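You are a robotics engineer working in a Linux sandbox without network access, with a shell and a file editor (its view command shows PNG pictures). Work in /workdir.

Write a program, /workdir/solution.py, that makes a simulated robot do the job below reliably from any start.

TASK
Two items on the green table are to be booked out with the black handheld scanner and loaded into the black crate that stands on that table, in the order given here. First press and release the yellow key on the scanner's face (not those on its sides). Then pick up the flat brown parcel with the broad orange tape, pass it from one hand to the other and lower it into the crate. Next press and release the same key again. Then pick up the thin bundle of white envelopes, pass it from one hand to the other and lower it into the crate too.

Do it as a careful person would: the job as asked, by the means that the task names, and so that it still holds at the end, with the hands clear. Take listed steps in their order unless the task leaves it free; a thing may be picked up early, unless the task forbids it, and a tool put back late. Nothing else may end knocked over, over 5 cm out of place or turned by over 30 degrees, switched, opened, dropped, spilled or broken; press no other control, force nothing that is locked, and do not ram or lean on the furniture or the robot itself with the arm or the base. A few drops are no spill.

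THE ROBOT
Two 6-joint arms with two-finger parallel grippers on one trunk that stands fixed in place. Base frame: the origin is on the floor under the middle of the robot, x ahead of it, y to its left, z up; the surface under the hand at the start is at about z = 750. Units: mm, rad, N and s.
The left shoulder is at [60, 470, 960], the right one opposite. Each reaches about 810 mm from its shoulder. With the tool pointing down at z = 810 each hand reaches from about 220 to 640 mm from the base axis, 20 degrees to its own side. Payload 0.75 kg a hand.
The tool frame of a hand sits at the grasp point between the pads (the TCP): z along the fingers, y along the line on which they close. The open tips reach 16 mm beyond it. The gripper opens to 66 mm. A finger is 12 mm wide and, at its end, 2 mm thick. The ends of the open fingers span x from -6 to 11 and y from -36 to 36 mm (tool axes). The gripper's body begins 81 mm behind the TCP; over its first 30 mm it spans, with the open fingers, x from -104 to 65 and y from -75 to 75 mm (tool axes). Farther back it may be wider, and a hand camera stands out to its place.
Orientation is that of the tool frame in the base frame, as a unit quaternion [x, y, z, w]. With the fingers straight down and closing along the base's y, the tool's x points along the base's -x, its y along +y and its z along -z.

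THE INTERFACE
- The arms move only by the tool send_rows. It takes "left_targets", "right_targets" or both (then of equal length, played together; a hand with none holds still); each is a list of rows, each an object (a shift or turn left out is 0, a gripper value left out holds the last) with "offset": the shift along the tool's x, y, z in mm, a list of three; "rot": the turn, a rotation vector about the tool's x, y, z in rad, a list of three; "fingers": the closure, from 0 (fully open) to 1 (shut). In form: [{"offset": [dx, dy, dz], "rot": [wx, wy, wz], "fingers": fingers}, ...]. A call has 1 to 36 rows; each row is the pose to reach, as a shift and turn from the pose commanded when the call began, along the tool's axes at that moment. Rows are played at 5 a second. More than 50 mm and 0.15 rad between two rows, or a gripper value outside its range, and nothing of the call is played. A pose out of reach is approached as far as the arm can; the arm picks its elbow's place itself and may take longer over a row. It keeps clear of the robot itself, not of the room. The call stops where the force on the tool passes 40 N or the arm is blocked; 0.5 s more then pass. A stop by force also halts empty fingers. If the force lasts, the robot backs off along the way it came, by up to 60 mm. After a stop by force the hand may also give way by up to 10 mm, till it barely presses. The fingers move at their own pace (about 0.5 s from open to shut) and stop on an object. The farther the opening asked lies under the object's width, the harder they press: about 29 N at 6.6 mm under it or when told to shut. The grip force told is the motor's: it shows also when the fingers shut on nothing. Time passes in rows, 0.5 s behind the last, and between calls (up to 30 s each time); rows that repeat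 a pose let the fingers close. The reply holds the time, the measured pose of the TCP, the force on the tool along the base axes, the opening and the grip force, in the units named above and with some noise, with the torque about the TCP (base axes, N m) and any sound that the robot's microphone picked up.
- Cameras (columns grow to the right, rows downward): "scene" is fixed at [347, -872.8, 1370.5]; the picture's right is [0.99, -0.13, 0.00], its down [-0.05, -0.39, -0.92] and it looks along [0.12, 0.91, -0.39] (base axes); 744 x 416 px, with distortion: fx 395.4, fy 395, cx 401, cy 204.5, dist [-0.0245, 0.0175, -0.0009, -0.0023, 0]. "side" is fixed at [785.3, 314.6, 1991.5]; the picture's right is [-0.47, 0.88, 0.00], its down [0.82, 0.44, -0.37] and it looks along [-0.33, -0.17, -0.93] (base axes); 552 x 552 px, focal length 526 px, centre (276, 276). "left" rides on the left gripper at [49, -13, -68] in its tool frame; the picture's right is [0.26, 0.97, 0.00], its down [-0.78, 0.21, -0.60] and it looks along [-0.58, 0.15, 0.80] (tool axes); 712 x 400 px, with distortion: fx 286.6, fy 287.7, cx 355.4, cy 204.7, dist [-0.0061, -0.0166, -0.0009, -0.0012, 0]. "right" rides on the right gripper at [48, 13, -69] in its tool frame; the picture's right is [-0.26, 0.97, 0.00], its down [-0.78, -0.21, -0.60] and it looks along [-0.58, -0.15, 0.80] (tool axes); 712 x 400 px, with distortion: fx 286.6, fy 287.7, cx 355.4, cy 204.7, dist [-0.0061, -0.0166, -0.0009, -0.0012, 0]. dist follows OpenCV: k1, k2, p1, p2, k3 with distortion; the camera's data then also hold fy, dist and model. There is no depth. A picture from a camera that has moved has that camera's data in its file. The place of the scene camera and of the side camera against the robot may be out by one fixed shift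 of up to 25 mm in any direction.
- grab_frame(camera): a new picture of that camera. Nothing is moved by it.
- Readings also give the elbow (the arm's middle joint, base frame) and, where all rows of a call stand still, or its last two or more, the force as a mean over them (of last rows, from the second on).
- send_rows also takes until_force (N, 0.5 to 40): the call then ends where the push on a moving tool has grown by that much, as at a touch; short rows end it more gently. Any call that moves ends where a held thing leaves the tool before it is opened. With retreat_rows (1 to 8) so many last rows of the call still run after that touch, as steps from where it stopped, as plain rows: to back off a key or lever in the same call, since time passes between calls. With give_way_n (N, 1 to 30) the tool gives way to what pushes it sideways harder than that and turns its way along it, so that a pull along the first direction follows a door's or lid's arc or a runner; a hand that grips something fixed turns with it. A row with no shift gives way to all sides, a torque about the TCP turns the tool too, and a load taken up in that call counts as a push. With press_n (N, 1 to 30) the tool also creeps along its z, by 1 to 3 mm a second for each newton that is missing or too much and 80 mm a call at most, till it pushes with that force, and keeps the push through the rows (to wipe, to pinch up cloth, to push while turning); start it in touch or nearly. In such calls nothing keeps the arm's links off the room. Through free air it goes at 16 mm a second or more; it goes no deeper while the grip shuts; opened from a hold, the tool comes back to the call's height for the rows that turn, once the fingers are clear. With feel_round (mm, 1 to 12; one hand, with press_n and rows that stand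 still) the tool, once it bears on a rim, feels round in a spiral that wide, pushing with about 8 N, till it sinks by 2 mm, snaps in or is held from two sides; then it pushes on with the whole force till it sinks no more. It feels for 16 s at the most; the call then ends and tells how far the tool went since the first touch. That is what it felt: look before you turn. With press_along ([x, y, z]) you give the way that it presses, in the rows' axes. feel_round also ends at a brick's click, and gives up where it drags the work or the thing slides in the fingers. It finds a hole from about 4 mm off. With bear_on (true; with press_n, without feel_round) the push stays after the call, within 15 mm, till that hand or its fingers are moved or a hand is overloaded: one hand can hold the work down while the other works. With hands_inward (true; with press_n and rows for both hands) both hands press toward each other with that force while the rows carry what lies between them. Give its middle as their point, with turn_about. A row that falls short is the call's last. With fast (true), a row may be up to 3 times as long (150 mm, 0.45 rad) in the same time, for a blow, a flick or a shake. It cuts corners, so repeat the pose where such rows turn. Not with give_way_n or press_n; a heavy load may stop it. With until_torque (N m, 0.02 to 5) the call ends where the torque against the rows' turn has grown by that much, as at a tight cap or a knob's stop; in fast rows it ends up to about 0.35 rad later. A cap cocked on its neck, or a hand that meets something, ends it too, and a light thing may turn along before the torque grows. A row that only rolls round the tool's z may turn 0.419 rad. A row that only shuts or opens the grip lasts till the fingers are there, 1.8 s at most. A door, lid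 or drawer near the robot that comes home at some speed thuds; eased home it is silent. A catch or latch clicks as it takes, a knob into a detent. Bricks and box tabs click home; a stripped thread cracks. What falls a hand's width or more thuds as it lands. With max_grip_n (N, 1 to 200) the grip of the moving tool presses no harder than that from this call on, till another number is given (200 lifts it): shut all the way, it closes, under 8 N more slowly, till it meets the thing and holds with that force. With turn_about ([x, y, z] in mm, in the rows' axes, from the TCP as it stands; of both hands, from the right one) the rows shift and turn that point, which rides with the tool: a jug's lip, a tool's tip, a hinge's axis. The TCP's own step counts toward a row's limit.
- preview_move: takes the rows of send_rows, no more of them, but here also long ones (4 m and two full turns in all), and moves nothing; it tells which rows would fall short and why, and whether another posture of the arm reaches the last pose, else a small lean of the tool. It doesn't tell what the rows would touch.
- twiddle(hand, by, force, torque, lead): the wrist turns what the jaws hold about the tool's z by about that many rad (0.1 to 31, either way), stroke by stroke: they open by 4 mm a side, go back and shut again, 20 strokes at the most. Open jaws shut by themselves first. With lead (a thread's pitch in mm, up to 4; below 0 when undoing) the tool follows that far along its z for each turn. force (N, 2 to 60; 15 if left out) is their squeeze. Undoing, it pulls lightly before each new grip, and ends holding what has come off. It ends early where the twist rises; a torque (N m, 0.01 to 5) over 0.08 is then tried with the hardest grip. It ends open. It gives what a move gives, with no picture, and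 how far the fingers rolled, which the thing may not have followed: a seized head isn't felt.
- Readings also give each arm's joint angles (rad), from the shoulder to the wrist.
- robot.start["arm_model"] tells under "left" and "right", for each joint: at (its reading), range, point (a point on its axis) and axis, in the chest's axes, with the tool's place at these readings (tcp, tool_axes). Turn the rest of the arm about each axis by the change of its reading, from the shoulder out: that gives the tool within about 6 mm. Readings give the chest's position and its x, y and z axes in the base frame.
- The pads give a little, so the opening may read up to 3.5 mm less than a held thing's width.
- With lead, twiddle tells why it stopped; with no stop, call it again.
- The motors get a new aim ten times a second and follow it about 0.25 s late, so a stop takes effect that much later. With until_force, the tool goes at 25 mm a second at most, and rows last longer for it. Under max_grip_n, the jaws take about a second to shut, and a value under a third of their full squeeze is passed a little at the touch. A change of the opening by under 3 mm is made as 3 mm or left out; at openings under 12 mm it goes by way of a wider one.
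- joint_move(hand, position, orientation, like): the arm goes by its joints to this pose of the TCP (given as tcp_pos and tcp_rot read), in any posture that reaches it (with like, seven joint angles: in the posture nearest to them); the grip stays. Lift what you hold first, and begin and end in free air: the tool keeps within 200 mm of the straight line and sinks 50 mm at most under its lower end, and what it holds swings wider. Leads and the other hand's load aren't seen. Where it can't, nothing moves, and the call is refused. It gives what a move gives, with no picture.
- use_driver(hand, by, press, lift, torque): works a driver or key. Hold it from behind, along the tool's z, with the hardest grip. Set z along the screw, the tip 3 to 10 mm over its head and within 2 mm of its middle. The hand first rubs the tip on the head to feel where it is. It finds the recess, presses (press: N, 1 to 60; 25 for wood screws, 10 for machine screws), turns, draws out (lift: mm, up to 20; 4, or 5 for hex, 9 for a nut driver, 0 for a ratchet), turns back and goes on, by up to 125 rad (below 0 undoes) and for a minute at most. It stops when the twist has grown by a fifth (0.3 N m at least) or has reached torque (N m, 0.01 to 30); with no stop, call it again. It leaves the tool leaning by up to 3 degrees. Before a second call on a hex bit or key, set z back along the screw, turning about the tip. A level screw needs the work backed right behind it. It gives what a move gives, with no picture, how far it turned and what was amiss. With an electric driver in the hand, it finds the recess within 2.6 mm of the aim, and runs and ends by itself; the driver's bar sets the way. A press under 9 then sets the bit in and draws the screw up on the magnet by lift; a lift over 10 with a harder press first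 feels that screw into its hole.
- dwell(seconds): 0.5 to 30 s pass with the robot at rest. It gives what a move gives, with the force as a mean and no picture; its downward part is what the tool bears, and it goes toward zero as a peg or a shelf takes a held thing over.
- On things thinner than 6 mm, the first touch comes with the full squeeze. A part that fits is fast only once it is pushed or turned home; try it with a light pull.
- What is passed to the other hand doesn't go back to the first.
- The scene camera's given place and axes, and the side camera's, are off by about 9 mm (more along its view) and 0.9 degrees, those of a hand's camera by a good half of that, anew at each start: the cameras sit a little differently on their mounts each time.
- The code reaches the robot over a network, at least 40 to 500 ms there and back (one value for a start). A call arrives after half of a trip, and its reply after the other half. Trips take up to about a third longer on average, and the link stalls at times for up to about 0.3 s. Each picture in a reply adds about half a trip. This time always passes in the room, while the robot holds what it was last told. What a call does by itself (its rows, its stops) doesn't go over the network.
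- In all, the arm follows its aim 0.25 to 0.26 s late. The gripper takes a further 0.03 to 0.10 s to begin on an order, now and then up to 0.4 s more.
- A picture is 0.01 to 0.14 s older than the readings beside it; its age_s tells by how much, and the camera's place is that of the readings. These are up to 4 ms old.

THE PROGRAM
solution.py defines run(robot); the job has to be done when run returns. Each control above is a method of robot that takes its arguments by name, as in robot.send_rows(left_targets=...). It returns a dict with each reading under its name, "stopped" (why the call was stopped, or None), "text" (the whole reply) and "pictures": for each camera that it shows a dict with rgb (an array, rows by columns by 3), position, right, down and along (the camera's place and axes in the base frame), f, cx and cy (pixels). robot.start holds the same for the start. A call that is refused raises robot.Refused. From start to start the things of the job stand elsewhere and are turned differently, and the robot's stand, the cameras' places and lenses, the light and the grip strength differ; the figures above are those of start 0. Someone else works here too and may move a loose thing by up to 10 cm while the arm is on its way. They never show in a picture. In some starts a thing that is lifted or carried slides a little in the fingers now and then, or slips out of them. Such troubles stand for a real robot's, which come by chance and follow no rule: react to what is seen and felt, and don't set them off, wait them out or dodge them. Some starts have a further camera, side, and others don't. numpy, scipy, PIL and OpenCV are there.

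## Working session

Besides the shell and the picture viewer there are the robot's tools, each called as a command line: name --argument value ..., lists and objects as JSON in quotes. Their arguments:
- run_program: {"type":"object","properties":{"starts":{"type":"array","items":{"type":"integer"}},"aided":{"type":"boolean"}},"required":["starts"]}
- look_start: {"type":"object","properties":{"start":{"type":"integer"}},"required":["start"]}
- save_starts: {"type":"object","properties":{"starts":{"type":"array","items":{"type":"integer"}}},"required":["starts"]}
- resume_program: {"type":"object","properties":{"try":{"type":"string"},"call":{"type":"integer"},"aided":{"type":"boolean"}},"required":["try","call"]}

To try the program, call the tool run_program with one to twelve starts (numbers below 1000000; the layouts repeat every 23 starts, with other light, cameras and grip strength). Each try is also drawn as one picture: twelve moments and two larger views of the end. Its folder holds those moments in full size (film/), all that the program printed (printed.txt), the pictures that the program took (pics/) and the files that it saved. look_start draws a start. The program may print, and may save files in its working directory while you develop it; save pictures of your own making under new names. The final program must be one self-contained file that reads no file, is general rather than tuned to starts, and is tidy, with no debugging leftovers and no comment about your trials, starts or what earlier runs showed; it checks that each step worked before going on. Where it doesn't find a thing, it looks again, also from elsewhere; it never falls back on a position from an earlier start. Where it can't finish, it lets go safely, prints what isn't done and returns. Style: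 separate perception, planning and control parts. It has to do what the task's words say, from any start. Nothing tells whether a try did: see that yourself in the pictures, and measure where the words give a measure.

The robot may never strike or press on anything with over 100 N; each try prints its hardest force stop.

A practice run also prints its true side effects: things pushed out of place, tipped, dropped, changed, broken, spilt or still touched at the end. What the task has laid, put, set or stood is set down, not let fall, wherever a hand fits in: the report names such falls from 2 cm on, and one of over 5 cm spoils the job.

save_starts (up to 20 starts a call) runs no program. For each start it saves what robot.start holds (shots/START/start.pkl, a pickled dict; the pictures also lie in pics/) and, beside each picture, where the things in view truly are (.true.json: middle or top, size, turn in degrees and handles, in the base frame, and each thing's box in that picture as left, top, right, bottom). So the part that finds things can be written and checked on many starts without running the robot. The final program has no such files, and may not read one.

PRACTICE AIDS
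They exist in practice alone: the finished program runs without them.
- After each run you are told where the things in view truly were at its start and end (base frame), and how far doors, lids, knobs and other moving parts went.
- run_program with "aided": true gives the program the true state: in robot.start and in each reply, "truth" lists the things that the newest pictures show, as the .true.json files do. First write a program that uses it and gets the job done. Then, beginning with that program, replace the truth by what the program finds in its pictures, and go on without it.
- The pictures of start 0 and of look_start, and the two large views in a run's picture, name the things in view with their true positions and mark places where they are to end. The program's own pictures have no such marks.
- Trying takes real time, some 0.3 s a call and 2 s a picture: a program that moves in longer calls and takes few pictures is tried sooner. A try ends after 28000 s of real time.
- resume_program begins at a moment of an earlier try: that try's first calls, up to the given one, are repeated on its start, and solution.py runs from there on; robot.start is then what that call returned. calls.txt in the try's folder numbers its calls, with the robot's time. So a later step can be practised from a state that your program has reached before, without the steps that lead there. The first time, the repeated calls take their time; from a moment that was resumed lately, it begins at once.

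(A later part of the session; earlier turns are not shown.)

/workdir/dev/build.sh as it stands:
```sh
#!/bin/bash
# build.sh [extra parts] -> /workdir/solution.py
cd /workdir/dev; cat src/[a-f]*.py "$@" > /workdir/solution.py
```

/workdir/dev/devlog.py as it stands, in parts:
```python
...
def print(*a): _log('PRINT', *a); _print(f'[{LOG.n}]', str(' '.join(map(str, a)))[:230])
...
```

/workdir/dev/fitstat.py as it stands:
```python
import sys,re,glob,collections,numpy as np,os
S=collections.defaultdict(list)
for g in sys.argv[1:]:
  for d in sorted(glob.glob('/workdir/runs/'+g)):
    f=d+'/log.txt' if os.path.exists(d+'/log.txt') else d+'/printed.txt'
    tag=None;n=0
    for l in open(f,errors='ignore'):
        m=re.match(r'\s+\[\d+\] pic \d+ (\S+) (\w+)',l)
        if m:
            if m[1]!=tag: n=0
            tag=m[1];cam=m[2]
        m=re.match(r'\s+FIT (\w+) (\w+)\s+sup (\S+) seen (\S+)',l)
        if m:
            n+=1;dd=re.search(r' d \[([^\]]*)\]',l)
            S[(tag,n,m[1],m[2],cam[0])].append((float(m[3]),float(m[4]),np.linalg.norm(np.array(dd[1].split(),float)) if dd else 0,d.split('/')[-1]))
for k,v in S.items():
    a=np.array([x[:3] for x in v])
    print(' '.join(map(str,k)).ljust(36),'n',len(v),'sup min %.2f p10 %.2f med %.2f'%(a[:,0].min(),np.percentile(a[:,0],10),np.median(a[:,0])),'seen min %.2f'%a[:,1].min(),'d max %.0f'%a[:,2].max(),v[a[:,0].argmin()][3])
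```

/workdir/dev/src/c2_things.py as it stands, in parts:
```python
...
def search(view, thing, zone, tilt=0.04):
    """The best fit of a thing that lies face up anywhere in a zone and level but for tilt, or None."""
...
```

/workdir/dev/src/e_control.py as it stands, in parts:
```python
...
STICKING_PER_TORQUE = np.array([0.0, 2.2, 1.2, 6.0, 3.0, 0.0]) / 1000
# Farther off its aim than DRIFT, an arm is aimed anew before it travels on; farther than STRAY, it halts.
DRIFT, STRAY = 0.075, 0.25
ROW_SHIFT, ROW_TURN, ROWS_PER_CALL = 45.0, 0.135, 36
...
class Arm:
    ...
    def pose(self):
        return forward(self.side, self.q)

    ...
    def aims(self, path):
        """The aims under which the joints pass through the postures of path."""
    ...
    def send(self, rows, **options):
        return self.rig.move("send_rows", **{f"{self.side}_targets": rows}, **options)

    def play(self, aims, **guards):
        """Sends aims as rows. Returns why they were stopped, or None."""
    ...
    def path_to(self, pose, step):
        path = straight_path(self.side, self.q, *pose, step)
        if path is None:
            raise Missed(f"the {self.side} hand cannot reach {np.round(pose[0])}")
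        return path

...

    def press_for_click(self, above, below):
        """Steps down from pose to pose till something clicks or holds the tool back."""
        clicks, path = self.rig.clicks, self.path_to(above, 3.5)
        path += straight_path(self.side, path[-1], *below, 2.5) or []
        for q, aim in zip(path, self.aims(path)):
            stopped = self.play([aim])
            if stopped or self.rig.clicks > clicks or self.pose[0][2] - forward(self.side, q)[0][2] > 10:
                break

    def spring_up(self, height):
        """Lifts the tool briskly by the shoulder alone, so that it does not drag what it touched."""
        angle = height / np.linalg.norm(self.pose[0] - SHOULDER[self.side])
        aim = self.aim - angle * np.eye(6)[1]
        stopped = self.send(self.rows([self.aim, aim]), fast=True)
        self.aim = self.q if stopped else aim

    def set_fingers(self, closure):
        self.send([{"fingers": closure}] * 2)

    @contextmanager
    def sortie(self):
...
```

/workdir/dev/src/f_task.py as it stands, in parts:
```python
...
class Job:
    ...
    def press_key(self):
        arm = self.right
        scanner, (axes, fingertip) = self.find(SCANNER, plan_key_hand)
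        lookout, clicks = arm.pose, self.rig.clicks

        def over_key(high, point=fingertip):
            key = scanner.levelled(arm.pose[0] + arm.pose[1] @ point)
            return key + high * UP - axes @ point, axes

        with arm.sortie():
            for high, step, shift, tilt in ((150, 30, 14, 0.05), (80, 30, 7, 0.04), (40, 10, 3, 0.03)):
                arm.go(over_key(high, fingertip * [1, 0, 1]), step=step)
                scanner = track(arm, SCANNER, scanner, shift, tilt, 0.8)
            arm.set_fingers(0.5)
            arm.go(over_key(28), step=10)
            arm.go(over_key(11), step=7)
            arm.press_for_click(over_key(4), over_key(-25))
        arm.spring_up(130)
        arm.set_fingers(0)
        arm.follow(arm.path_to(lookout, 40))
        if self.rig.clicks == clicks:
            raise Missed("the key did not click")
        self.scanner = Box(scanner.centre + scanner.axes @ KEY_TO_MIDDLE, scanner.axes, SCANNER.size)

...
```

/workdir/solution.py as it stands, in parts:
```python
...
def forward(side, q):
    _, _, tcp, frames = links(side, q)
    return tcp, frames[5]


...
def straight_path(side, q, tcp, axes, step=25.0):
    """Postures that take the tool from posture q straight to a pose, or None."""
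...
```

```bash
cd /workdir/runs; for d in 048_start5027 048_start2020; do echo == $d; grep "FIT\|STOP\|moved" $d/log.txt | cut -c1-170 | awk '/STOP/{s++; if(s>3) next} /moved/{m++; if(m>3) next} {print}'; python3 - $d <<'E'
import re,sys
L=open(sys.argv[1]+'/log.txt').read().split('\n')
rows=[(i,l) for i,l in enumerate(L) if ' _do ' in l and 'p=' in l]
z=[eval(re.search(r'p=(\[.*?\])',l).group(1)) for _,l in rows]
out=[];clk=False;first=None
for k in range(1,len(z)):
    clk|='click' in rows[k][1]
    if z[k][2]-z[k-1][2]>40 and z[k-1][2]<830:
        out.append('c' if clk else '-')
        if not clk and first is None: first=k
        clk=False
print(''.join(out))
for _,l in rows[first-22:first+2]: print(l[:120])
E
done
```

```text
== 048_start5027
      FIT search front  sup 1.00 seen 0.91 [ 438.5 -131.   778.4] yaw 90 up [0.6 0.4] err [-21.5   8.    8.4]
      FIT fit_near front  sup 1.00 seen 0.83 [ 450.8 -140.9  770.2] yaw 89 up [ 1.5 -0.3] d [12.3 -9.9 -8.3] err [-9.2 -1.9  0.2]
      FIT fit_near front  sup 1.00 seen 0.87 [ 454.2 -142.8  769.6] yaw 89 up [ 1.8 -0.8] d [ 3.4 -1.9 -0.6] err [-5.8 -3.8 -0.4]
      FIT fit_near front  sup 1.00 seen 0.97 [ 457.  -144.5  769.2] yaw 89 up [ 1.8 -0.8] d [ 2.8 -1.7 -0.4] err [-3.  -5.5 -0.8]
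      FIT search front  sup 1.00 seen 0.91 [ 443.5 -128.   765. ] yaw 91 up [ 0.1 -1. ] err [-17.5  11.   -5. ]
      FIT fit_near front  sup 1.00 seen 0.87 [ 452.5 -140.6  767.4] yaw 89 up [ 0.8 -1.4] d [  9.  -12.7   2.4] err [-8.5 -1.6 -2.6]
      FIT fit_near front  sup 1.00 seen 0.91 [ 456.5 -143.1  769.3] yaw 89 up [ 1.4 -1.3] d [ 4.  -2.5  1.9] err [-4.5 -4.1 -0.7]
      FIT fit_near front  sup 1.00 seen 0.97 [ 457.9 -144.3  769.8] yaw 89 up [ 1.6 -1. ] d [ 1.4 -1.2  0.5] err [-3.1 -5.3 -0.2]
      FIT search front  sup 1.00 seen 0.91 [ 440.1 -130.3  775.4] yaw 92 up [ 0.6 -0.4] err [-20.9   8.7   5.4]
      FIT fit_near front  sup 1.00 seen 0.90 [ 452.8 -141.2  770. ] yaw 90 up [ 1.4 -0.7] d [ 12.7 -10.9  -5.4] err [-8.2 -2.2  0. ]
      FIT fit_near front  sup 1.00 seen 0.96 [ 456.5 -143.3  769.8] yaw 89 up [ 1.6 -0.9] d [ 3.7 -2.1 -0.2] err [-4.5 -4.3 -0.2]
      FIT fit_near front  sup 1.00 seen 0.99 [ 458.2 -144.4  770.2] yaw 89 up [ 1.7 -0.8] d [ 1.6 -1.1  0.3] err [-2.8 -5.4  0.2]
      moved front scan k [462.0, -138.0, 769.0] -> [465.0, -134.0, 770.0] None None None
      moved handheld sca [461.0, -79.0, 760.0] -> [464.0, -75.0, 760.0] 2.0 0 [750.0, 771.0]
      moved left scan ke [424.0, -67.0, 760.0] -> [426.0, -64.0, 760.0] None None None
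ccccccccccccccccccccccccccccccccccccccccccccccccc-----------------
[578] 684.6 _do send_ r p=[463.3, -142.7, 789.5] F=[-6.8, -5.6, 11.6] w=33.0 
[579] 685.7 _do send_ r p=[479.3, -125.1, 888.9] F=[-0.1, -2.3, -5.7] w=33.0 
[580] 687.3 _do send_ r p=[460.8, -150.5, 822.9] F=[1.2, 2.6, 6.1] w=33.0 
[581] 689.0 _do send_ r p=[462.1, -148.4, 806.4] F=[-11.6, -11.2, 4.6] w=33.0 
[582] 690.0 _do send_ r p=[457.7, -155.5, 796.9] F=[9.1, 10.7, -3.8] w=33.0 
[583] 691.0 _do send_ r p=[457.6, -155.8, 797.0] F=[-6.3, -5.0, -2.9] w=33.0 
[584] 692.0 _do send_ r p=[459.0, -154.7, 797.8] F=[-7.1, -7.0, 1.6] w=33.0 
[585] 693.0 _do send_ r p=[462.1, -151.6, 800.4] F=[-10.9, -10.2, 5.4] w=33.0 
[586] 694.0 _do send_ r p=[464.0, -150.1, 797.7] F=[-11.3, -11.1, 5.8] w=33.0 
[587] 695.1 _do send_ r p=[464.1, -149.9, 795.6] F=[-11.8, -11.1, 5.8] w=33.0 
[588] 696.1 _do send_ r p=[464.7, -149.8, 794.1] F=[-9.1, -9.5, 4.8] w=33.0 
[589] 697.1 _do send_ r p=[464.9, -149.4, 791.4] F=[-7.8, -8.8, 5.2] w=33.0 
[590] 698.2 _do send_ r p=[464.9, -149.3, 789.4] F=[-9.7, -10.3, 6.9] w=33.0 
[591] 699.2 _do send_ r p=[465.2, -149.2, 789.2] F=[-9.2, -8.7, 8.8] w=33.0 
[592] 700.2 _do send_ r p=[465.9, -149.0, 789.3] F=[-6.2, -5.0, 10.5] w=33.2 
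[593] 701.2 _do send_ r p=[466.4, -148.7, 789.3] F=[-4.6, -3.1, 14.4] w=33.2 
[594] 702.3 _do send_ r p=[466.7, -148.3, 789.1] F=[-4.7, -1.1, 16.3] w=33.5 
[595] 703.3 _do send_ r p=[467.0, -148.3, 789.0] F=[-6.4, -4.1, 18.3] w=33.5 
[596] 704.3 _do send_ r p=[467.1, -148.3, 789.0] F=[-9.9, -5.9, 20.6] w=33.5 
[597] 705.3 _do send_ r p=[467.2, -148.5, 788.8] F=[-6.8, -3.6, 24.6] w=33.8 
[598] 706.3 _do send_ r p=[467.4, -148.4, 788.6] F=[-7.1, -1.1, 29.3] w=33.8 
[599] 707.3 _do send_ r p=[467.4, -148.3, 788.6] F=[-7.3, -1.1, 30.3] w=33.5 
[600] 708.3 _do send_ r p=[489.2, -128.9, 872.5] F=[-0.4, 1.4, -4.0] w=33.0 
[601] 709.9 _do send_ r p=[462.5, -148.2, 821.3] F=[2.2, 1.8, 4.8] w=33.0 
== 048_start2020
      FIT search front  sup 1.00 seen 0.99 [ 437.9 -183.6  778. ] yaw 88 up [1.  0.9] err [-22.1   5.4   8. ]
      FIT fit_near front  sup 1.00 seen 0.83 [ 451.7 -188.   771.2] yaw 88 up [ 1.8 -1. ] d [13.9 -4.4 -6.8] err [-8.3  1.   1.2]
      FIT fit_near front  sup 1.00 seen 0.84 [ 454.9 -191.2  769.2] yaw 87 up [ 1.7 -2. ] d [ 3.2 -3.2 -2. ] err [-5.1 -2.2 -0.8]
      FIT fit_near front  sup 1.00 seen 0.92 [ 457.  -194.3  768.9] yaw 87 up [ 1.5 -2.1] d [ 2.1 -3.  -0.4] err [-3.  -5.3 -1.1]
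      FIT search front  sup 1.00 seen 0.99 [ 443.1 -183.1  768.5] yaw 90 up [ 0.4 -0.6] err [-17.9   5.9  -1.5]
      FIT fit_near front  sup 1.00 seen 0.82 [ 452.6 -188.7  769.3] yaw 88 up [ 1.2 -1.9] d [ 9.5 -5.7  0.8] err [-8.4  0.3 -0.7]
      FIT fit_near front  sup 1.00 seen 0.88 [ 456.  -192.   768.9] yaw 87 up [ 1.3 -2.2] d [ 3.4 -3.3 -0.4] err [-5.  -3.  -1.1]
      FIT fit_near front  sup 1.00 seen 0.97 [ 457.7 -194.2  768.9] yaw 87 up [ 1.3 -2.1] d [ 1.6 -2.2  0. ] err [-3.3 -5.2 -1.1]
      FIT search front  sup 1.00 seen 0.99 [ 441.6 -183.1  772.5] yaw 90 up [ 0.6 -0.4] err [-19.4   5.9   2.5]
      FIT fit_near front  sup 1.00 seen 0.84 [ 452.7 -188.1  769.1] yaw 88 up [ 1.4 -1.7] d [11.2 -5.  -3.3] err [-8.3  0.9 -0.9]
      FIT fit_near front  sup 1.00 seen 0.89 [ 455.9 -191.7  769. ] yaw 88 up [ 1.5 -2.1] d [ 3.2 -3.6 -0.2] err [-5.1 -2.7 -1. ]
      FIT fit_near front  sup 1.00 seen 0.99 [ 458.  -193.9  768.8] yaw 87 up [ 1.3 -2.1] d [ 2.1 -2.3 -0.1] err [-3.  -4.9 -1.2]
ccccccccccccccccccccccccccccccccccccccccccccccccccc---------------
[560] 586.7 _do send_ r p=[462.6, -192.1, 790.1] F=[-4.6, -4.2, 8.6] w=33.0 
[561] 587.8 _do send_ r p=[483.2, -174.0, 894.2] F=[2.0, 0.3, -7.5] w=33.0 
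[562] 589.3 _do send_ r p=[464.2, -199.4, 821.9] F=[2.9, 3.4, 6.7] w=33.0 
[563] 590.8 _do send_ r p=[464.7, -199.4, 804.3] F=[-11.2, -10.7, 4.5] w=33.0 
[564] 591.7 _do send_ r p=[460.3, -203.3, 799.1] F=[10.0, 8.4, -1.0] w=33.0 
[565] 592.6 _do send_ r p=[460.3, -203.2, 799.0] F=[1.4, 1.7, 0.9] w=33.0 
[566] 593.5 _do send_ r p=[460.4, -203.0, 799.0] F=[-10.1, -10.5, 3.0] w=33.0 
[567] 594.4 _do send_ r p=[461.5, -200.9, 798.5] F=[-12.8, -11.7, 4.9] w=33.0 
[568] 595.2 _do send_ r p=[462.2, -200.3, 795.5] F=[-11.0, -11.3, 5.6] w=33.0 
[569] 596.1 _do send_ r p=[463.7, -199.3, 794.1] F=[-9.1, -10.1, 4.9] w=33.0 
[570] 597.0 _do send_ r p=[464.3, -198.9, 792.4] F=[-8.1, -7.6, 5.2] w=33.0 
[571] 597.9 _do send_ r p=[464.3, -199.1, 790.1] F=[-10.1, -8.5, 4.8] w=33.0 
[572] 598.8 _do send_ r p=[465.0, -199.2, 789.4] F=[-9.3, -8.8, 8.7] w=33.0 
[573] 599.7 _do send_ r p=[465.3, -199.1, 789.2] F=[-12.4, -10.6, 11.0] w=33.3 
[574] 600.5 _do send_ r p=[465.6, -198.9, 789.3] F=[-7.3, -7.2, 14.0] w=33.3 
[575] 601.4 _do send_ r p=[465.8, -198.8, 789.1] F=[-12.1, -8.2, 17.6] w=33.6 
[576] 602.3 _do send_ r p=[466.0, -198.7, 789.0] F=[-13.1, -10.8, 21.3] w=33.6 
[577] 603.2 _do send_ r p=[466.6, -198.5, 788.8] F=[-11.5, -7.0, 23.4] w=33.6 
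[578] 604.1 _do send_ r p=[466.9, -198.4, 788.7] F=[-15.4, -9.9, 27.3] w=33.9 
[579] 605.0 _do send_ r p=[467.2, -198.1, 788.8] F=[-12.8, -8.4, 29.2] w=33.9 
[580] 605.8 _do send_ r p=[467.4, -198.0, 788.8] F=[-17.8, -12.6, 32.5] w=33.9 
[581] 607.2 _do send_ r p=[467.4, -197.6, 789.2] F=[1.4, 1.9, 4.0] w=33.0 
[582] 608.1 _do send_ r p=[487.2, -178.7, 899.9] F=[-1.6, -3.2, -7.1] w=33.0 
[583] 609.6 _do send_ r p=[462.7, -200.0, 846.8] F=[2.4, 3.4, 5.5] w=33.0 
```

```bash
cd /workdir/runs; grep -E "^\[(55[0-9]|56[0-9]|57[0-9]|580)\]" 048_start5027/log.txt | cut -c1-110 | tail -27; echo; grep -E "^\[(54[6-9]|55[0-9]|56[0-2])\]" 048_start2020/log.txt | cut -c1-110
```

```text
[554] 658.9 _do send_ r p=[454.5, -150.7, 796.2] F=[-3.0, -4.5, 1.0] w=33.0 
[555] 660.0 _do send_ r p=[455.6, -149.4, 797.5] F=[-8.4, -8.7, 3.1] w=33.0 
[556] 661.1 _do send_ r p=[458.5, -146.0, 799.1] F=[-10.5, -12.4, 3.7] w=33.0 
[557] 662.1 _do send_ r p=[459.7, -144.6, 797.1] F=[-10.7, -11.7, 4.4] w=33.0 
[558] 663.1 _do send_ r p=[463.5, -143.5, 797.4] F=[-2.2, -0.9, 4.6] w=33.0 
[559] 664.1 _do send_ r p=[463.7, -143.4, 795.6] F=[0.2, 0.8, 5.3] w=33.0 
[560] 665.1 _do send_ r p=[463.5, -143.5, 792.8] F=[-2.2, -1.5, 6.2] w=33.0 
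[561] 666.1 _do send_ r p=[463.8, -143.4, 792.1] F=[0.4, 2.2, 5.6] w=33.0 
[562] 667.1 _do send_ r p=[463.9, -143.7, 789.9] F=[0.0, 0.4, 7.1] w=33.0 {'heard': 'click'}
[563] 668.0 _do send_ r p=[464.0, -143.6, 789.6] F=[-4.0, -2.1, 11.5] w=33.0 
[564] 669.1 _do send_ r p=[477.8, -128.5, 891.7] F=[2.8, 0.5, -5.2] w=33.0 
[565] 670.7 _do send_ r p=[460.1, -147.2, 820.3] F=[1.7, 3.1, 5.6] w=33.0 
[566] 672.3 _do send_ r p=[459.5, -145.3, 804.5] F=[-9.5, -11.6, 4.7] w=33.0 
[567] 673.4 _do send_ r p=[452.5, -150.0, 797.5] F=[7.6, 7.7, -2.3] w=33.0 
[568] 674.4 _do send_ r p=[452.1, -150.3, 797.2] F=[-7.2, -7.8, -0.6] w=33.0 
[569] 675.4 _do send_ r p=[453.6, -148.6, 799.2] F=[-10.3, -10.5, 2.8] w=33.0 
[570] 676.4 _do send_ r p=[456.0, -145.9, 800.2] F=[-10.8, -12.6, 2.1] w=33.0 
[571] 677.5 _do send_ r p=[457.5, -144.6, 798.3] F=[-11.3, -12.1, 3.7] w=33.0 
[572] 678.5 _do send_ r p=[460.9, -144.2, 797.6] F=[-8.8, -8.2, 5.8] w=33.0 
[573] 679.5 _do send_ r p=[461.3, -144.1, 794.9] F=[-8.5, -7.3, 4.3] w=33.0 
[574] 680.6 _do send_ r p=[461.9, -143.4, 792.9] F=[-3.2, -3.0, 4.4] w=33.0 
[575] 681.6 _do send_ r p=[462.1, -143.4, 791.2] F=[-4.7, -3.0, 4.9] w=33.0 
[576] 682.6 _do send_ r p=[462.4, -143.3, 790.4] F=[-4.1, -4.2, 6.2] w=33.0 
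[577] 683.6 _do send_ r p=[463.2, -142.7, 789.8] F=[-1.9, -0.9, 9.0] w=33.0 {'heard': 'click'}
[578] 684.6 _do send_ r p=[463.3, -142.7, 789.5] F=[-6.8, -5.6, 11.6] w=33.0 
[579] 685.7 _do send_ r p=[479.3, -125.1, 888.9] F=[-0.1, -2.3, -5.7] w=33.0 
[580] 687.3 _do send_ r p=[460.8, -150.5, 822.9] F=[1.2, 2.6, 6.1] w=33.0 

[546] 573.0 _do send_ r p=[464.3, -197.4, 791.1] F=[-12.3, -12.3, 5.2] w=33.0 
[547] 573.9 _do send_ r p=[464.7, -197.2, 790.4] F=[-9.2, -8.4, 6.0] w=33.0 {'heard': 'click'}
[548] 574.8 _do send_ r p=[465.8, -196.6, 789.7] F=[-5.3, -4.7, 9.2] w=33.0 
[549] 575.8 _do send_ r p=[483.8, -179.9, 895.4] F=[-0.6, -1.4, -6.6] w=33.0 
[550] 577.3 _do send_ r p=[461.9, -201.3, 820.0] F=[2.1, 3.5, 6.4] w=33.0 
[551] 578.8 _do send_ r p=[463.5, -200.8, 802.9] F=[-11.8, -11.6, 5.2] w=33.0 
[552] 579.7 _do send_ r p=[456.6, -202.8, 796.4] F=[9.9, 8.5, -1.4] w=33.0 
[553] 580.6 _do send_ r p=[455.8, -201.1, 796.6] F=[-2.5, -2.7, 1.5] w=33.0 
[554] 581.4 _do send_ r p=[456.4, -199.9, 797.4] F=[-10.6, -9.9, 3.4] w=33.0 
[555] 582.3 _do send_ r p=[459.4, -196.4, 797.3] F=[-11.3, -12.8, 4.0] w=33.0 
[556] 583.2 _do send_ r p=[460.3, -194.3, 795.1] F=[-12.3, -12.9, 3.7] w=33.0 
[557] 584.1 _do send_ r p=[461.7, -193.3, 794.3] F=[-7.1, -7.0, 5.8] w=33.0 
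[558] 585.0 _do send_ r p=[461.5, -192.9, 791.6] F=[-7.2, -6.3, 5.1] w=33.0 
[559] 585.8 _do send_ r p=[461.9, -192.5, 790.3] F=[-6.3, -5.5, 6.7] w=33.0 {'heard': 'click'}
[560] 586.7 _do send_ r p=[462.6, -192.1, 790.1] F=[-4.6, -4.2, 8.6] w=33.0 
[561] 587.8 _do send_ r p=[483.2, -174.0, 894.2] F=[2.0, 0.3, -7.5] w=33.0 
[562] 589.3 _do send_ r p=[464.2, -199.4, 821.9] F=[2.9, 3.4, 6.7] w=33.0 
```

```bash
cd /workdir/runs; for d in 048_start5027 048_start2020 048_start5029 041_start2020; do echo == $d; python3 - $d <<'E'
import re,sys,numpy as np
L=open(sys.argv[1]+'/log.txt').read().split('\n')
z=[eval(re.search(r'p=(\[.*?\])',l).group(1)) for l in L if ' _do ' in l and 'p=' in l]
P=np.array([z[k+1] for k in range(1,len(z)-1) if z[k][2]>860 and z[k][2]<920 and 810<z[k+1][2]<835])
print(len(P)); print(np.round([P[k:k+6].mean(0) for k in range(0,len(P)-5,6)],1).T)
E
done
```

```text
== 048_start5027
66
[[ 467.   469.9  468.4  465.2  467.8  464.4  463.9  460.6  460.3  456.5
   455.4]
 [-143.2 -143.3 -142.6 -144.2 -145.4 -145.3 -148.6 -148.2 -149.1 -150.5
  -151.8]
 [ 816.7  817.1  816.4  819.2  818.2  819.   819.7  822.2  821.8  823.4
   824. ]]
== 048_start2020
52
[[ 467.   470.1  468.   464.   466.5  465.   464.7  459.6]
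 [-194.5 -196.2 -196.3 -197.3 -197.4 -198.6 -199.1 -198.5]
 [ 817.   817.5  817.6  818.5  817.8  818.6  818.6  820.1]]
== 048_start5029
66
[[417.4 420.3 420.4 416.6 418.8 418.2 416.8 413.  414.2 411.2 410.9]
 [-87.1 -87.  -88.1 -88.1 -88.4 -90.4 -89.6 -89.5 -89.3 -90.4 -91.2]
 [818.6 818.1 818.3 819.2 820.2 819.8 820.8 822.8 822.6 822.6 823.3]]
== 041_start2020
60
[[ 472.   476.8  476.3  475.5  474.8  474.1  473.2  472.4  472.   470.3]
 [-193.8 -195.2 -194.9 -194.9 -195.8 -195.6 -195.6 -196.9 -197.  -196.9]
 [ 818.4  819.9  820.2  820.4  820.6  820.5  821.6  821.7  822.2  822.9]]
```

```bash
cd /workdir/dev; python - <<'E'
def sub(p,*pairs):
    s=open(p).read()
    for a,b in pairs:
        assert s.count(a)==1,a
        s=s.replace(a,b)
    open(p,'w').write(s)
s=open('src/e_control.py').read()
old=s[s.index("    def press_for_click("):s.index("    def spring_up(")]
sub('src/e_control.py',(old,'''    def press_home(self, above, below):
        """Steps down from pose to pose, till one step after a click or till the tool is held back."""
        clicks, path = self.rig.clicks, self.path_to(above, 3.5)
        path += straight_path(self.side, path[-1], *below, 2.5) or []
        for q, aim in zip(path, self.aims(path)):
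            clicked = self.rig.clicks > clicks
            stopped = self.play([aim])
            if stopped or clicked or self.pose[0][2] - forward(self.side, q)[0][2] > 10:
                break

'''),("""        self.send([{"fingers": closure}] * 2)
""","""        self.send([{"fingers": closure}] * 2)
        self.adrift |= closure == 0
"""),("""# Farther off its aim than DRIFT, an arm is aimed anew before it travels on; farther than STRAY, it halts.
""","""# Rows are relative, so their errors add up. An arm that has let go of something, or is more than
# DRIFT off its aim, is adrift: it is aimed anew before it travels on. More than STRAY off, it halts.
"""))
sub('src/f_task.py',("arm.press_for_click(","arm.press_home("))
E
timeout 500 python mock2.py 3 17 2>&1 | grep -v "CLOSE right \(scanner\|table\)" | cut -c1-200; ./build.sh devlog.py; python -c "import ast;ast.parse(open('/workdir/solution.py').read())"; cp -r src src_049
```

```text
start 3
start 17
```

run_program --starts '[6003,6005,6007,6009,6011,6013,6015,6017,6019,6021,6023,6025]' --aided false

```text
start 6003: the program ran to its end; ended at 260 s after 133 calls; force stops 0; side effects: none; picture: runs/049_start6003/film.png
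truly, at the start (base frame, mm): front scan key middle [460.0, -139.0, 770.0], slid to -0.0 (shut 0.0, open 1.0); orange-taped parcel middle [380.0, -350.0, 890.0], turned -90.0 degrees; upper black crate middle [646.0, 295.0, 901.0], turned -31.0 degrees; bundle of envelopes middle [666.0, -120.0, 848.0], turned 0.0 degrees; small upright parcel middle [380.0, -350.0, 812.0], turned -90.0 degrees; big parcel middle [658.0, -388.0, 988.0], turned -66.0 degrees
truly, at the end (base frame, mm): front scan key middle [460.0, -139.0, 770.0], slid to -0.0 (shut 0.0, open 1.0); orange-taped parcel middle [650.0, 281.0, 772.0], turned -11.0 degrees; upper black crate middle [646.0, 295.0, 901.0], turned -31.0 degrees; bundle of envelopes middle [714.0, 274.0, 794.0], turned 171.0 degrees; big parcel middle [658.0, -388.0, 988.0], turned -66.0 degrees
truly, parts that move: front scan key slides from 0 (shut) to 1 (open) mm: -0 at the start, -0 to 1.2 on the way, -0 at the end; left scan key slides from 0 (shut) to 1 (open) mm: -0 at the start, -0 to -0 on the way, -0 at the end; right scan key slides from 0 (shut) to 1 (open) mm: -0 at the start, -0 to -0 on the way, -0 at the end; scanner power key slides from 0 (shut) to 1 (open) mm: -0 at the start, -0 to -0 on the way, -0 at the end

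start 6005: the program ran to its end; ended at 278 s after 137 calls; force stops 0; side effects: none; picture: runs/049_start6005/film.png
truly, at the start (base frame, mm): front scan key middle [460.0, -189.0, 770.0], slid to -0.0 (shut 0.0, open 1.0); orange-taped parcel middle [380.0, -400.0, 890.0], turned -90.0 degrees; upper black crate middle [520.0, 222.0, 901.0], turned 18.0 degrees; bundle of envelopes middle [666.0, -170.0, 848.0], turned 0.0 degrees; small upright parcel middle [380.0, -400.0, 812.0], turned -90.0 degrees; big parcel middle [658.0, -438.0, 988.0], turned -66.0 degrees
truly, at the end (base frame, mm): front scan key middle [460.0, -189.0, 770.0], slid to -0.0 (shut 0.0, open 1.0); orange-taped parcel middle [602.0, 253.0, 772.0], turned 20.0 degrees; upper black crate middle [520.0, 222.0, 901.0], turned 18.0 degrees; bundle of envelopes middle [558.0, 234.0, 794.0], turned -158.0 degrees; big parcel middle [658.0, -438.0, 988.0], turned -66.0 degrees
truly, parts that move: front scan key slides from 0 (shut) to 1 (open) mm: -0 at the start, -0 to 1.2 on the way, -0 at the end; left scan key slides from 0 (shut) to 1 (open) mm: -0 at the start, -0 to -0 on the way, -0 at the end; right scan key slides from 0 (shut) to 1 (open) mm: -0 at the start, -0 to -0 on the way, -0 at the end; scanner power key slides from 0 (shut) to 1 (open) mm: -0 at the start, -0 to -0 on the way, -0 at the end

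start 6007: the program ran to its end; ended at 287 s after 134 calls; force stops 0; side effects: none; picture: runs/049_start6007/film.png
truly, at the start (base frame, mm): front scan key middle [410.0, -189.0, 770.0], slid to -0.0 (shut 0.0, open 1.0); orange-taped parcel middle [330.0, -400.0, 890.0], turned -90.0 degrees; upper black crate middle [592.0, 268.0, 901.0], turned -16.0 degrees; bundle of envelopes middle [616.0, -170.0, 848.0], turned 0.0 degrees; big parcel middle [608.0, -438.0, 988.0], turned -66.0 degrees; small upright parcel middle [330.0, -400.0, 812.0], turned -90.0 degrees; square parcel middle [596.0, -424.0, 839.0], turned -60.0 degrees
truly, at the end (base frame, mm): front scan key middle [410.0, -189.0, 770.0], slid to -0.0 (shut 0.0, open 1.0); orange-taped parcel middle [652.0, 272.0, 772.0], turned -18.0 degrees; upper black crate middle [592.0, 268.0, 901.0], turned -16.0 degrees; bundle of envelopes middle [703.0, 234.0, 794.0], turned 164.0 degrees; big parcel middle [608.0, -438.0, 988.0], turned -66.0 degrees
truly, parts that move: front scan key slides from 0 (shut) to 1 (open) mm: -0 at the start, -0 to 1.2 on the way, -0 at the end; left scan key slides from 0 (shut) to 1 (open) mm: -0 at the start, -0 to -0 on the way, -0 at the end; right scan key slides from 0 (shut) to 1 (open) mm: -0 at the start, -0 to -0 on the way, -0 at the end; scanner power key slides from 0 (shut) to 1 (open) mm: -0 at the start, -0 to -0 on the way, -0 at the end

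start 6009: the program ran to its end; ended at 268 s after 134 calls; force stops 0; side effects: none; picture: runs/049_start6009/film.png
truly, at the start (base frame, mm): front scan key middle [460.0, -139.0, 770.0], slid to -0.0 (shut 0.0, open 1.0); orange-taped parcel middle [380.0, -350.0, 890.0], turned -90.0 degrees; upper black crate middle [489.0, 271.0, 901.0], turned 13.0 degrees; bundle of envelopes middle [666.0, -120.0, 848.0], turned 0.0 degrees; small upright parcel middle [380.0, -350.0, 812.0], turned -90.0 degrees; big parcel middle [658.0, -388.0, 988.0], turned -66.0 degrees
truly, at the end (base frame, mm): front scan key middle [460.0, -139.0, 770.0], slid to -0.0 (shut 0.0, open 1.0); orange-taped parcel middle [544.0, 286.0, 772.0], turned 16.0 degrees; upper black crate middle [489.0, 271.0, 901.0], turned 13.0 degrees; bundle of envelopes middle [603.0, 293.0, 794.0], turned -167.0 degrees; big parcel middle [658.0, -388.0, 988.0], turned -66.0 degrees
truly, parts that move: front scan key slides from 0 (shut) to 1 (open) mm: -0 at the start, -0 to 1.2 on the way, -0 at the end; left scan key slides from 0 (shut) to 1 (open) mm: -0 at the start, -0 to -0 on the way, -0 at the end; right scan key slides from 0 (shut) to 1 (open) mm: -0 at the start, -0 to -0 on the way, -0 at the end; scanner power key slides from 0 (shut) to 1 (open) mm: -0 at the start, -0 to -0 on the way, -0 at the end

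start 6011: the program ran to its end; ended at 261 s after 135 calls; force stops 0; side effects: none; picture: runs/049_start6011/film.png
truly, at the start (base frame, mm): front scan key middle [410.0, -139.0, 770.0], slid to -0.0 (shut 0.0, open 1.0); orange-taped parcel middle [330.0, -350.0, 890.0], turned -90.0 degrees; upper black crate middle [578.0, 312.0, 901.0], turned -90.0 degrees; bundle of envelopes middle [616.0, -120.0, 848.0], turned 0.0 degrees; big parcel middle [608.0, -388.0, 988.0], turned -66.0 degrees; small upright parcel middle [330.0, -350.0, 812.0], turned -90.0 degrees; square parcel middle [596.0, -374.0, 839.0], turned -60.0 degrees
truly, at the end (base frame, mm): front scan key middle [410.0, -139.0, 770.0], slid to -0.0 (shut 0.0, open 1.0); orange-taped parcel middle [558.0, 337.0, 772.0], turned -95.0 degrees; upper black crate middle [578.0, 312.0, 901.0], turned -90.0 degrees; bundle of envelopes middle [593.0, 268.0, 794.0], turned 103.0 degrees; big parcel middle [608.0, -388.0, 988.0], turned -66.0 degrees
truly, parts that move: front scan key slides from 0 (shut) to 1 (open) mm: -0 at the start, -0 to 1.2 on the way, -0 at the end; left scan key slides from 0 (shut) to 1 (open) mm: -0 at the start, -0 to -0 on the way, -0 at the end; right scan key slides from 0 (shut) to 1 (open) mm: -0 at the start, -0 to -0 on the way, -0 at the end; scanner power key slides from 0 (shut) to 1 (open) mm: -0 at the start, -0 to -0 on the way, -0 at the end

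start 6013: the program ran to its end; ended at 272 s after 133 calls; force stops 0; side effects: none; picture: runs/049_start6013/film.png
truly, at the start (base frame, mm): front scan key middle [460.0, -189.0, 770.0], slid to -0.0 (shut 0.0, open 1.0); orange-taped parcel middle [380.0, -400.0, 890.0], turned -90.0 degrees; upper black crate middle [589.0, 272.0, 901.0], turned 171.0 degrees; bundle of envelopes middle [666.0, -170.0, 848.0], turned 0.0 degrees; small upright parcel middle [380.0, -400.0, 812.0], turned -90.0 degrees; big parcel middle [658.0, -438.0, 988.0], turned -66.0 degrees
truly, at the end (base frame, mm): front scan key middle [460.0, -189.0, 770.0], slid to -0.0 (shut 0.0, open 1.0); orange-taped parcel middle [635.0, 250.0, 772.0], turned -9.0 degrees; upper black crate middle [589.0, 272.0, 901.0], turned 171.0 degrees; bundle of envelopes middle [701.0, 238.0, 794.0], turned 171.0 degrees; big parcel middle [658.0, -438.0, 988.0], turned -66.0 degrees
truly, parts that move: front scan key slides from 0 (shut) to 1 (open) mm: -0 at the start, -0 to 1.2 on the way, -0 at the end; left scan key slides from 0 (shut) to 1 (open) mm: -0 at the start, -0 to -0 on the way, -0 at the end; right scan key slides from 0 (shut) to 1 (open) mm: -0 at the start, -0 to -0 on the way, -0 at the end; scanner power key slides from 0 (shut) to 1 (open) mm: -0 at the start, -0 to -0 on the way, -0 at the end

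start 6015: the program ran to its end; ended at 267 s after 133 calls; force stops 0; side effects: none; picture: runs/049_start6015/film.png
truly, at the start (base frame, mm): front scan key middle [410.0, -189.0, 770.0], slid to -0.0 (shut 0.0, open 1.0); orange-taped parcel middle [330.0, -400.0, 890.0], turned -90.0 degrees; upper black crate middle [525.0, 228.0, 901.0], turned -162.0 degrees; bundle of envelopes middle [616.0, -170.0, 848.0], turned 0.0 degrees; big parcel middle [608.0, -438.0, 988.0], turned -66.0 degrees; small upright parcel middle [330.0, -400.0, 812.0], turned -90.0 degrees; square parcel middle [596.0, -424.0, 839.0], turned -60.0 degrees
truly, at the end (base frame, mm): front scan key middle [410.0, -189.0, 770.0], slid to -0.0 (shut 0.0, open 1.0); orange-taped parcel middle [605.0, 218.0, 772.0], turned 18.0 degrees; upper black crate middle [525.0, 228.0, 901.0], turned -162.0 degrees; bundle of envelopes middle [565.0, 215.0, 794.0], turned -162.0 degrees; big parcel middle [608.0, -438.0, 988.0], turned -66.0 degrees
truly, parts that move: front scan key slides from 0 (shut) to 1 (open) mm: -0 at the start, -0 to 1.2 on the way, -0 at the end; left scan key slides from 0 (shut) to 1 (open) mm: -0 at the start, -0 to -0 on the way, -0 at the end; right scan key slides from 0 (shut) to 1 (open) mm: -0 at the start, -0 to -0 on the way, -0 at the end; scanner power key slides from 0 (shut) to 1 (open) mm: -0 at the start, -0 to -0 on the way, -0 at the end

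start 6017: the program ran to its end; ended at 254 s after 138 calls; force stops 0; side effects: none; picture: runs/049_start6017/film.png
truly, at the start (base frame, mm): front scan key middle [460.0, -139.0, 770.0], slid to -0.0 (shut 0.0, open 1.0); orange-taped parcel middle [380.0, -350.0, 890.0], turned -90.0 degrees; upper black crate middle [489.0, 225.0, 901.0], turned 176.0 degrees; bundle of envelopes middle [666.0, -120.0, 848.0], turned 0.0 degrees; small upright parcel middle [380.0, -350.0, 812.0], turned -90.0 degrees; big parcel middle [658.0, -388.0, 988.0], turned -66.0 degrees
truly, at the end (base frame, mm): front scan key middle [460.0, -139.0, 770.0], slid to -0.0 (shut 0.0, open 1.0); orange-taped parcel middle [529.0, 267.0, 772.0], turned 19.0 degrees; upper black crate middle [489.0, 225.0, 901.0], turned 176.0 degrees; bundle of envelopes middle [592.0, 276.0, 794.0], turned -161.0 degrees; big parcel middle [658.0, -388.0, 988.0], turned -66.0 degrees
truly, parts that move: front scan key slides from 0 (shut) to 1 (open) mm: -0 at the start, -0 to 1.2 on the way, -0 at the end; left scan key slides from 0 (shut) to 1 (open) mm: -0 at the start, -0 to -0 on the way, -0 at the end; right scan key slides from 0 (shut) to 1 (open) mm: -0 at the start, -0 to -0 on the way, -0 at the end; scanner power key slides from 0 (shut) to 1 (open) mm: -0 at the start, -0 to -0 on the way, -0 at the end

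start 6019: the program ran to its end; ended at 265 s after 135 calls; force stops 0; side effects: none; picture: runs/049_start6019/film.png
truly, at the start (base frame, mm): front scan key middle [460.0, -139.0, 770.0], slid to -0.0 (shut 0.0, open 1.0); orange-taped parcel middle [380.0, -350.0, 890.0], turned -90.0 degrees; upper black crate middle [635.0, 310.0, 901.0], turned 107.0 degrees; bundle of envelopes middle [666.0, -120.0, 848.0], turned 0.0 degrees; small upright parcel middle [380.0, -350.0, 812.0], turned -90.0 degrees; big parcel middle [658.0, -388.0, 988.0], turned -66.0 degrees
truly, at the end (base frame, mm): front scan key middle [460.0, -139.0, 770.0], slid to -0.0 (shut 0.0, open 1.0); orange-taped parcel middle [582.0, 318.0, 772.0], turned -76.0 degrees; upper black crate middle [635.0, 310.0, 901.0], turned 107.0 degrees; bundle of envelopes middle [620.0, 260.0, 794.0], turned 104.0 degrees; big parcel middle [658.0, -388.0, 988.0], turned -66.0 degrees
truly, parts that move: front scan key slides from 0 (shut) to 1 (open) mm: -0 at the start, -0 to 1.2 on the way, -0 at the end; left scan key slides from 0 (shut) to 1 (open) mm: -0 at the start, -0 to -0 on the way, -0 at the end; right scan key slides from 0 (shut) to 1 (open) mm: -0 at the start, -0 to -0 on the way, -0 at the end; scanner power key slides from 0 (shut) to 1 (open) mm: -0 at the start, -0 to -0 on the way, -0 at the end

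start 6021: the program ran to its end; ended at 263 s after 133 calls; force stops 0; side effects: none; picture: runs/049_start6021/film.png
truly, at the start (base frame, mm): front scan key middle [460.0, -139.0, 770.0], slid to -0.0 (shut 0.0, open 1.0); orange-taped parcel middle [380.0, -350.0, 890.0], turned -90.0 degrees; upper black crate middle [552.0, 323.0, 901.0], turned -103.0 degrees; bundle of envelopes middle [666.0, -120.0, 848.0], turned 0.0 degrees; small upright parcel middle [380.0, -350.0, 812.0], turned -90.0 degrees; big parcel middle [658.0, -388.0, 988.0], turned -66.0 degrees
truly, at the end (base frame, mm): front scan key middle [460.0, -139.0, 770.0], slid to -0.0 (shut 0.0, open 1.0); orange-taped parcel middle [527.0, 292.0, 772.0], turned -93.0 degrees; upper black crate middle [552.0, 323.0, 901.0], turned -103.0 degrees; bundle of envelopes middle [580.0, 398.0, 793.0], turned -103.0 degrees; big parcel middle [658.0, -388.0, 988.0], turned -66.0 degrees
truly, parts that move: front scan key slides from 0 (shut) to 1 (open) mm: -0 at the start, -0 to 1.2 on the way, -0 at the end; left scan key slides from 0 (shut) to 1 (open) mm: -0 at the start, -0 to -0 on the way, -0 at the end; right scan key slides from 0 (shut) to 1 (open) mm: -0 at the start, -0 to -0 on the way, -0 at the end; scanner power key slides from 0 (shut) to 1 (open) mm: -0 at the start, -0 to -0 on the way, -0 at the end

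start 6023: the program ran to its end; ended at 299 s after 137 calls; force stops 0; side effects: none; picture: runs/049_start6023/film.png
truly, at the start (base frame, mm): front scan key middle [460.0, -189.0, 770.0], slid to -0.0 (shut 0.0, open 1.0); orange-taped parcel middle [380.0, -400.0, 890.0], turned -90.0 degrees; upper black crate middle [500.0, 176.0, 901.0], turned -3.0 degrees; bundle of envelopes middle [666.0, -170.0, 848.0], turned 0.0 degrees; small upright parcel middle [380.0, -400.0, 812.0], turned -90.0 degrees; big parcel middle [658.0, -438.0, 988.0], turned -66.0 degrees
truly, at the end (base frame, mm): front scan key middle [460.0, -189.0, 770.0], slid to -0.0 (shut 0.0, open 1.0); orange-taped parcel middle [565.0, 183.0, 772.0], turned 1.0 degrees; upper black crate middle [500.0, 176.0, 901.0], turned -3.0 degrees; bundle of envelopes middle [616.0, 165.0, 794.0], turned 177.0 degrees; big parcel middle [658.0, -438.0, 988.0], turned -66.0 degrees
truly, parts that move: front scan key slides from 0 (shut) to 1 (open) mm: -0 at the start, -0 to 1.2 on the way, -0 at the end; left scan key slides from 0 (shut) to 1 (open) mm: -0 at the start, -0 to -0 on the way, -0 at the end; right scan key slides from 0 (shut) to 1 (open) mm: -0 at the start, -0 to -0 on the way, -0 at the end; scanner power key slides from 0 (shut) to 1 (open) mm: -0 at the start, -0 to -0 on the way, -0 at the end

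start 6025: the program ran to its end; ended at 292 s after 137 calls; force stops 0; side effects: none; picture: runs/049_start6025/film.png
truly, at the start (base frame, mm): front scan key middle [460.0, -139.0, 770.0], slid to -0.0 (shut 0.0, open 1.0); orange-taped parcel middle [380.0, -350.0, 890.0], turned -90.0 degrees; upper black crate middle [622.0, 318.0, 901.0], turned 111.0 degrees; bundle of envelopes middle [666.0, -120.0, 848.0], turned 0.0 degrees; small upright parcel middle [380.0, -350.0, 812.0], turned -90.0 degrees; big parcel middle [658.0, -388.0, 988.0], turned -66.0 degrees
truly, at the end (base frame, mm): front scan key middle [460.0, -139.0, 770.0], slid to -0.0 (shut 0.0, open 1.0); orange-taped parcel middle [609.0, 317.0, 772.0], turned -68.0 degrees; upper black crate middle [622.0, 318.0, 901.0], turned 111.0 degrees; bundle of envelopes middle [644.0, 271.0, 794.0], turned 111.0 degrees; big parcel middle [658.0, -388.0, 988.0], turned -66.0 degrees
truly, parts that move: front scan key slides from 0 (shut) to 1 (open) mm: -0 at the start, -0 to 1.2 on the way, -0 at the end; left scan key slides from 0 (shut) to 1 (open) mm: -0 at the start, -0 to -0 on the way, -0 at the end; right scan key slides from 0 (shut) to 1 (open) mm: -0 at the start, -0 to -0 on the way, -0 at the end; scanner power key slides from 0 (shut) to 1 (open) mm: -0 at the start, -0 to -0 on the way, -0 at the end
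```

```bash
cd /workdir/dev; python audit.py '../runs/049_*' 2>&1 | cut -c11-220 | tr '\n' ';'; echo; python fitstat.py '../runs/049_*' 2>&1 | awk '{print $1,$2,$5,$10,$17,$20}' | tr '\n' ';'; echo; grep -h "DEV\|RISEN\|REFUSED" ../runs/049_*/log.txt | sort -k2 | tail -3; ./build.sh; python -c "import ast;ast.parse(open('/workdir/solution.py').read())"; grep -c "pickle\|_log\|truth" /workdir/solution.py; awk 'length>120' /workdir/solution.py; md5sum /workdir/solution.py
```

```text
003 | clk 1,1 | touch2;005 | clk 1,1 | touch4;007 | clk 1,1 | touch2;009 | clk 1,1 | touch4;011 | clk 1,1 | touch4;013 | clk 1,1 | touch2;015 | clk 1,1 | touch4;017 | clk 1,1 | touch4;019 | clk 1,1 | touch4;021 | clk 1,1 | touch2;023 | clk 1,1 | touch4;025 | clk 1,1 | touch4;
find_crate 1 l 0.72 0.74 0;find_crate 2 r 0.62 0.71 57;sightings.s 1 r 0.92 0.78 0;press_key 1 r 1.00 0.66 35;press_key 2 r 1.00 0.78 10;press_key 3 r 1.00 0.90 5;sightings.p 1 r 0.81 0.72 0;pick_up.p 1 r 0.71 0.70 58;pick_up.p 2 r 0.71 0.88 4;close_on.p 1 r 0.64 0.65 13;hand_over.p 1 l 0.69 0.77 39;hand_over.p 2 l 0.63 0.81 12;close_on.p 1 l 0.62 0.53 14;recheck_crate.p 1 r 0.63 0.70 5;seen_in_crate.p 1 l 0.90 0.95 0;sightings.e 1 r 0.80 0.68 0;pick_up.e 1 r 0.93 0.42 69;pick_up.e 2 r 0.93 0.88 8;close_on.e 1 r 0.93 0.54 10;hand_over.e 1 l 0.68 0.74 40;hand_over.e 2 l 0.70 0.70 12;close_on.e 1 l 0.34 0.60 3;recheck_crate.e 1 r 0.65 0.70 6;seen_in_crate.e 1 l 0.91 0.88 0;sightings.e 2 r 0.49 0.65 0;sightings.e 3 r 0.80 0.99 0;
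      DEV 0.053
      DEV 0.054
      DEV 0.055
0
bb06fee00bbf8c93cbef85b11bf533bb  /workdir/solution.py
```

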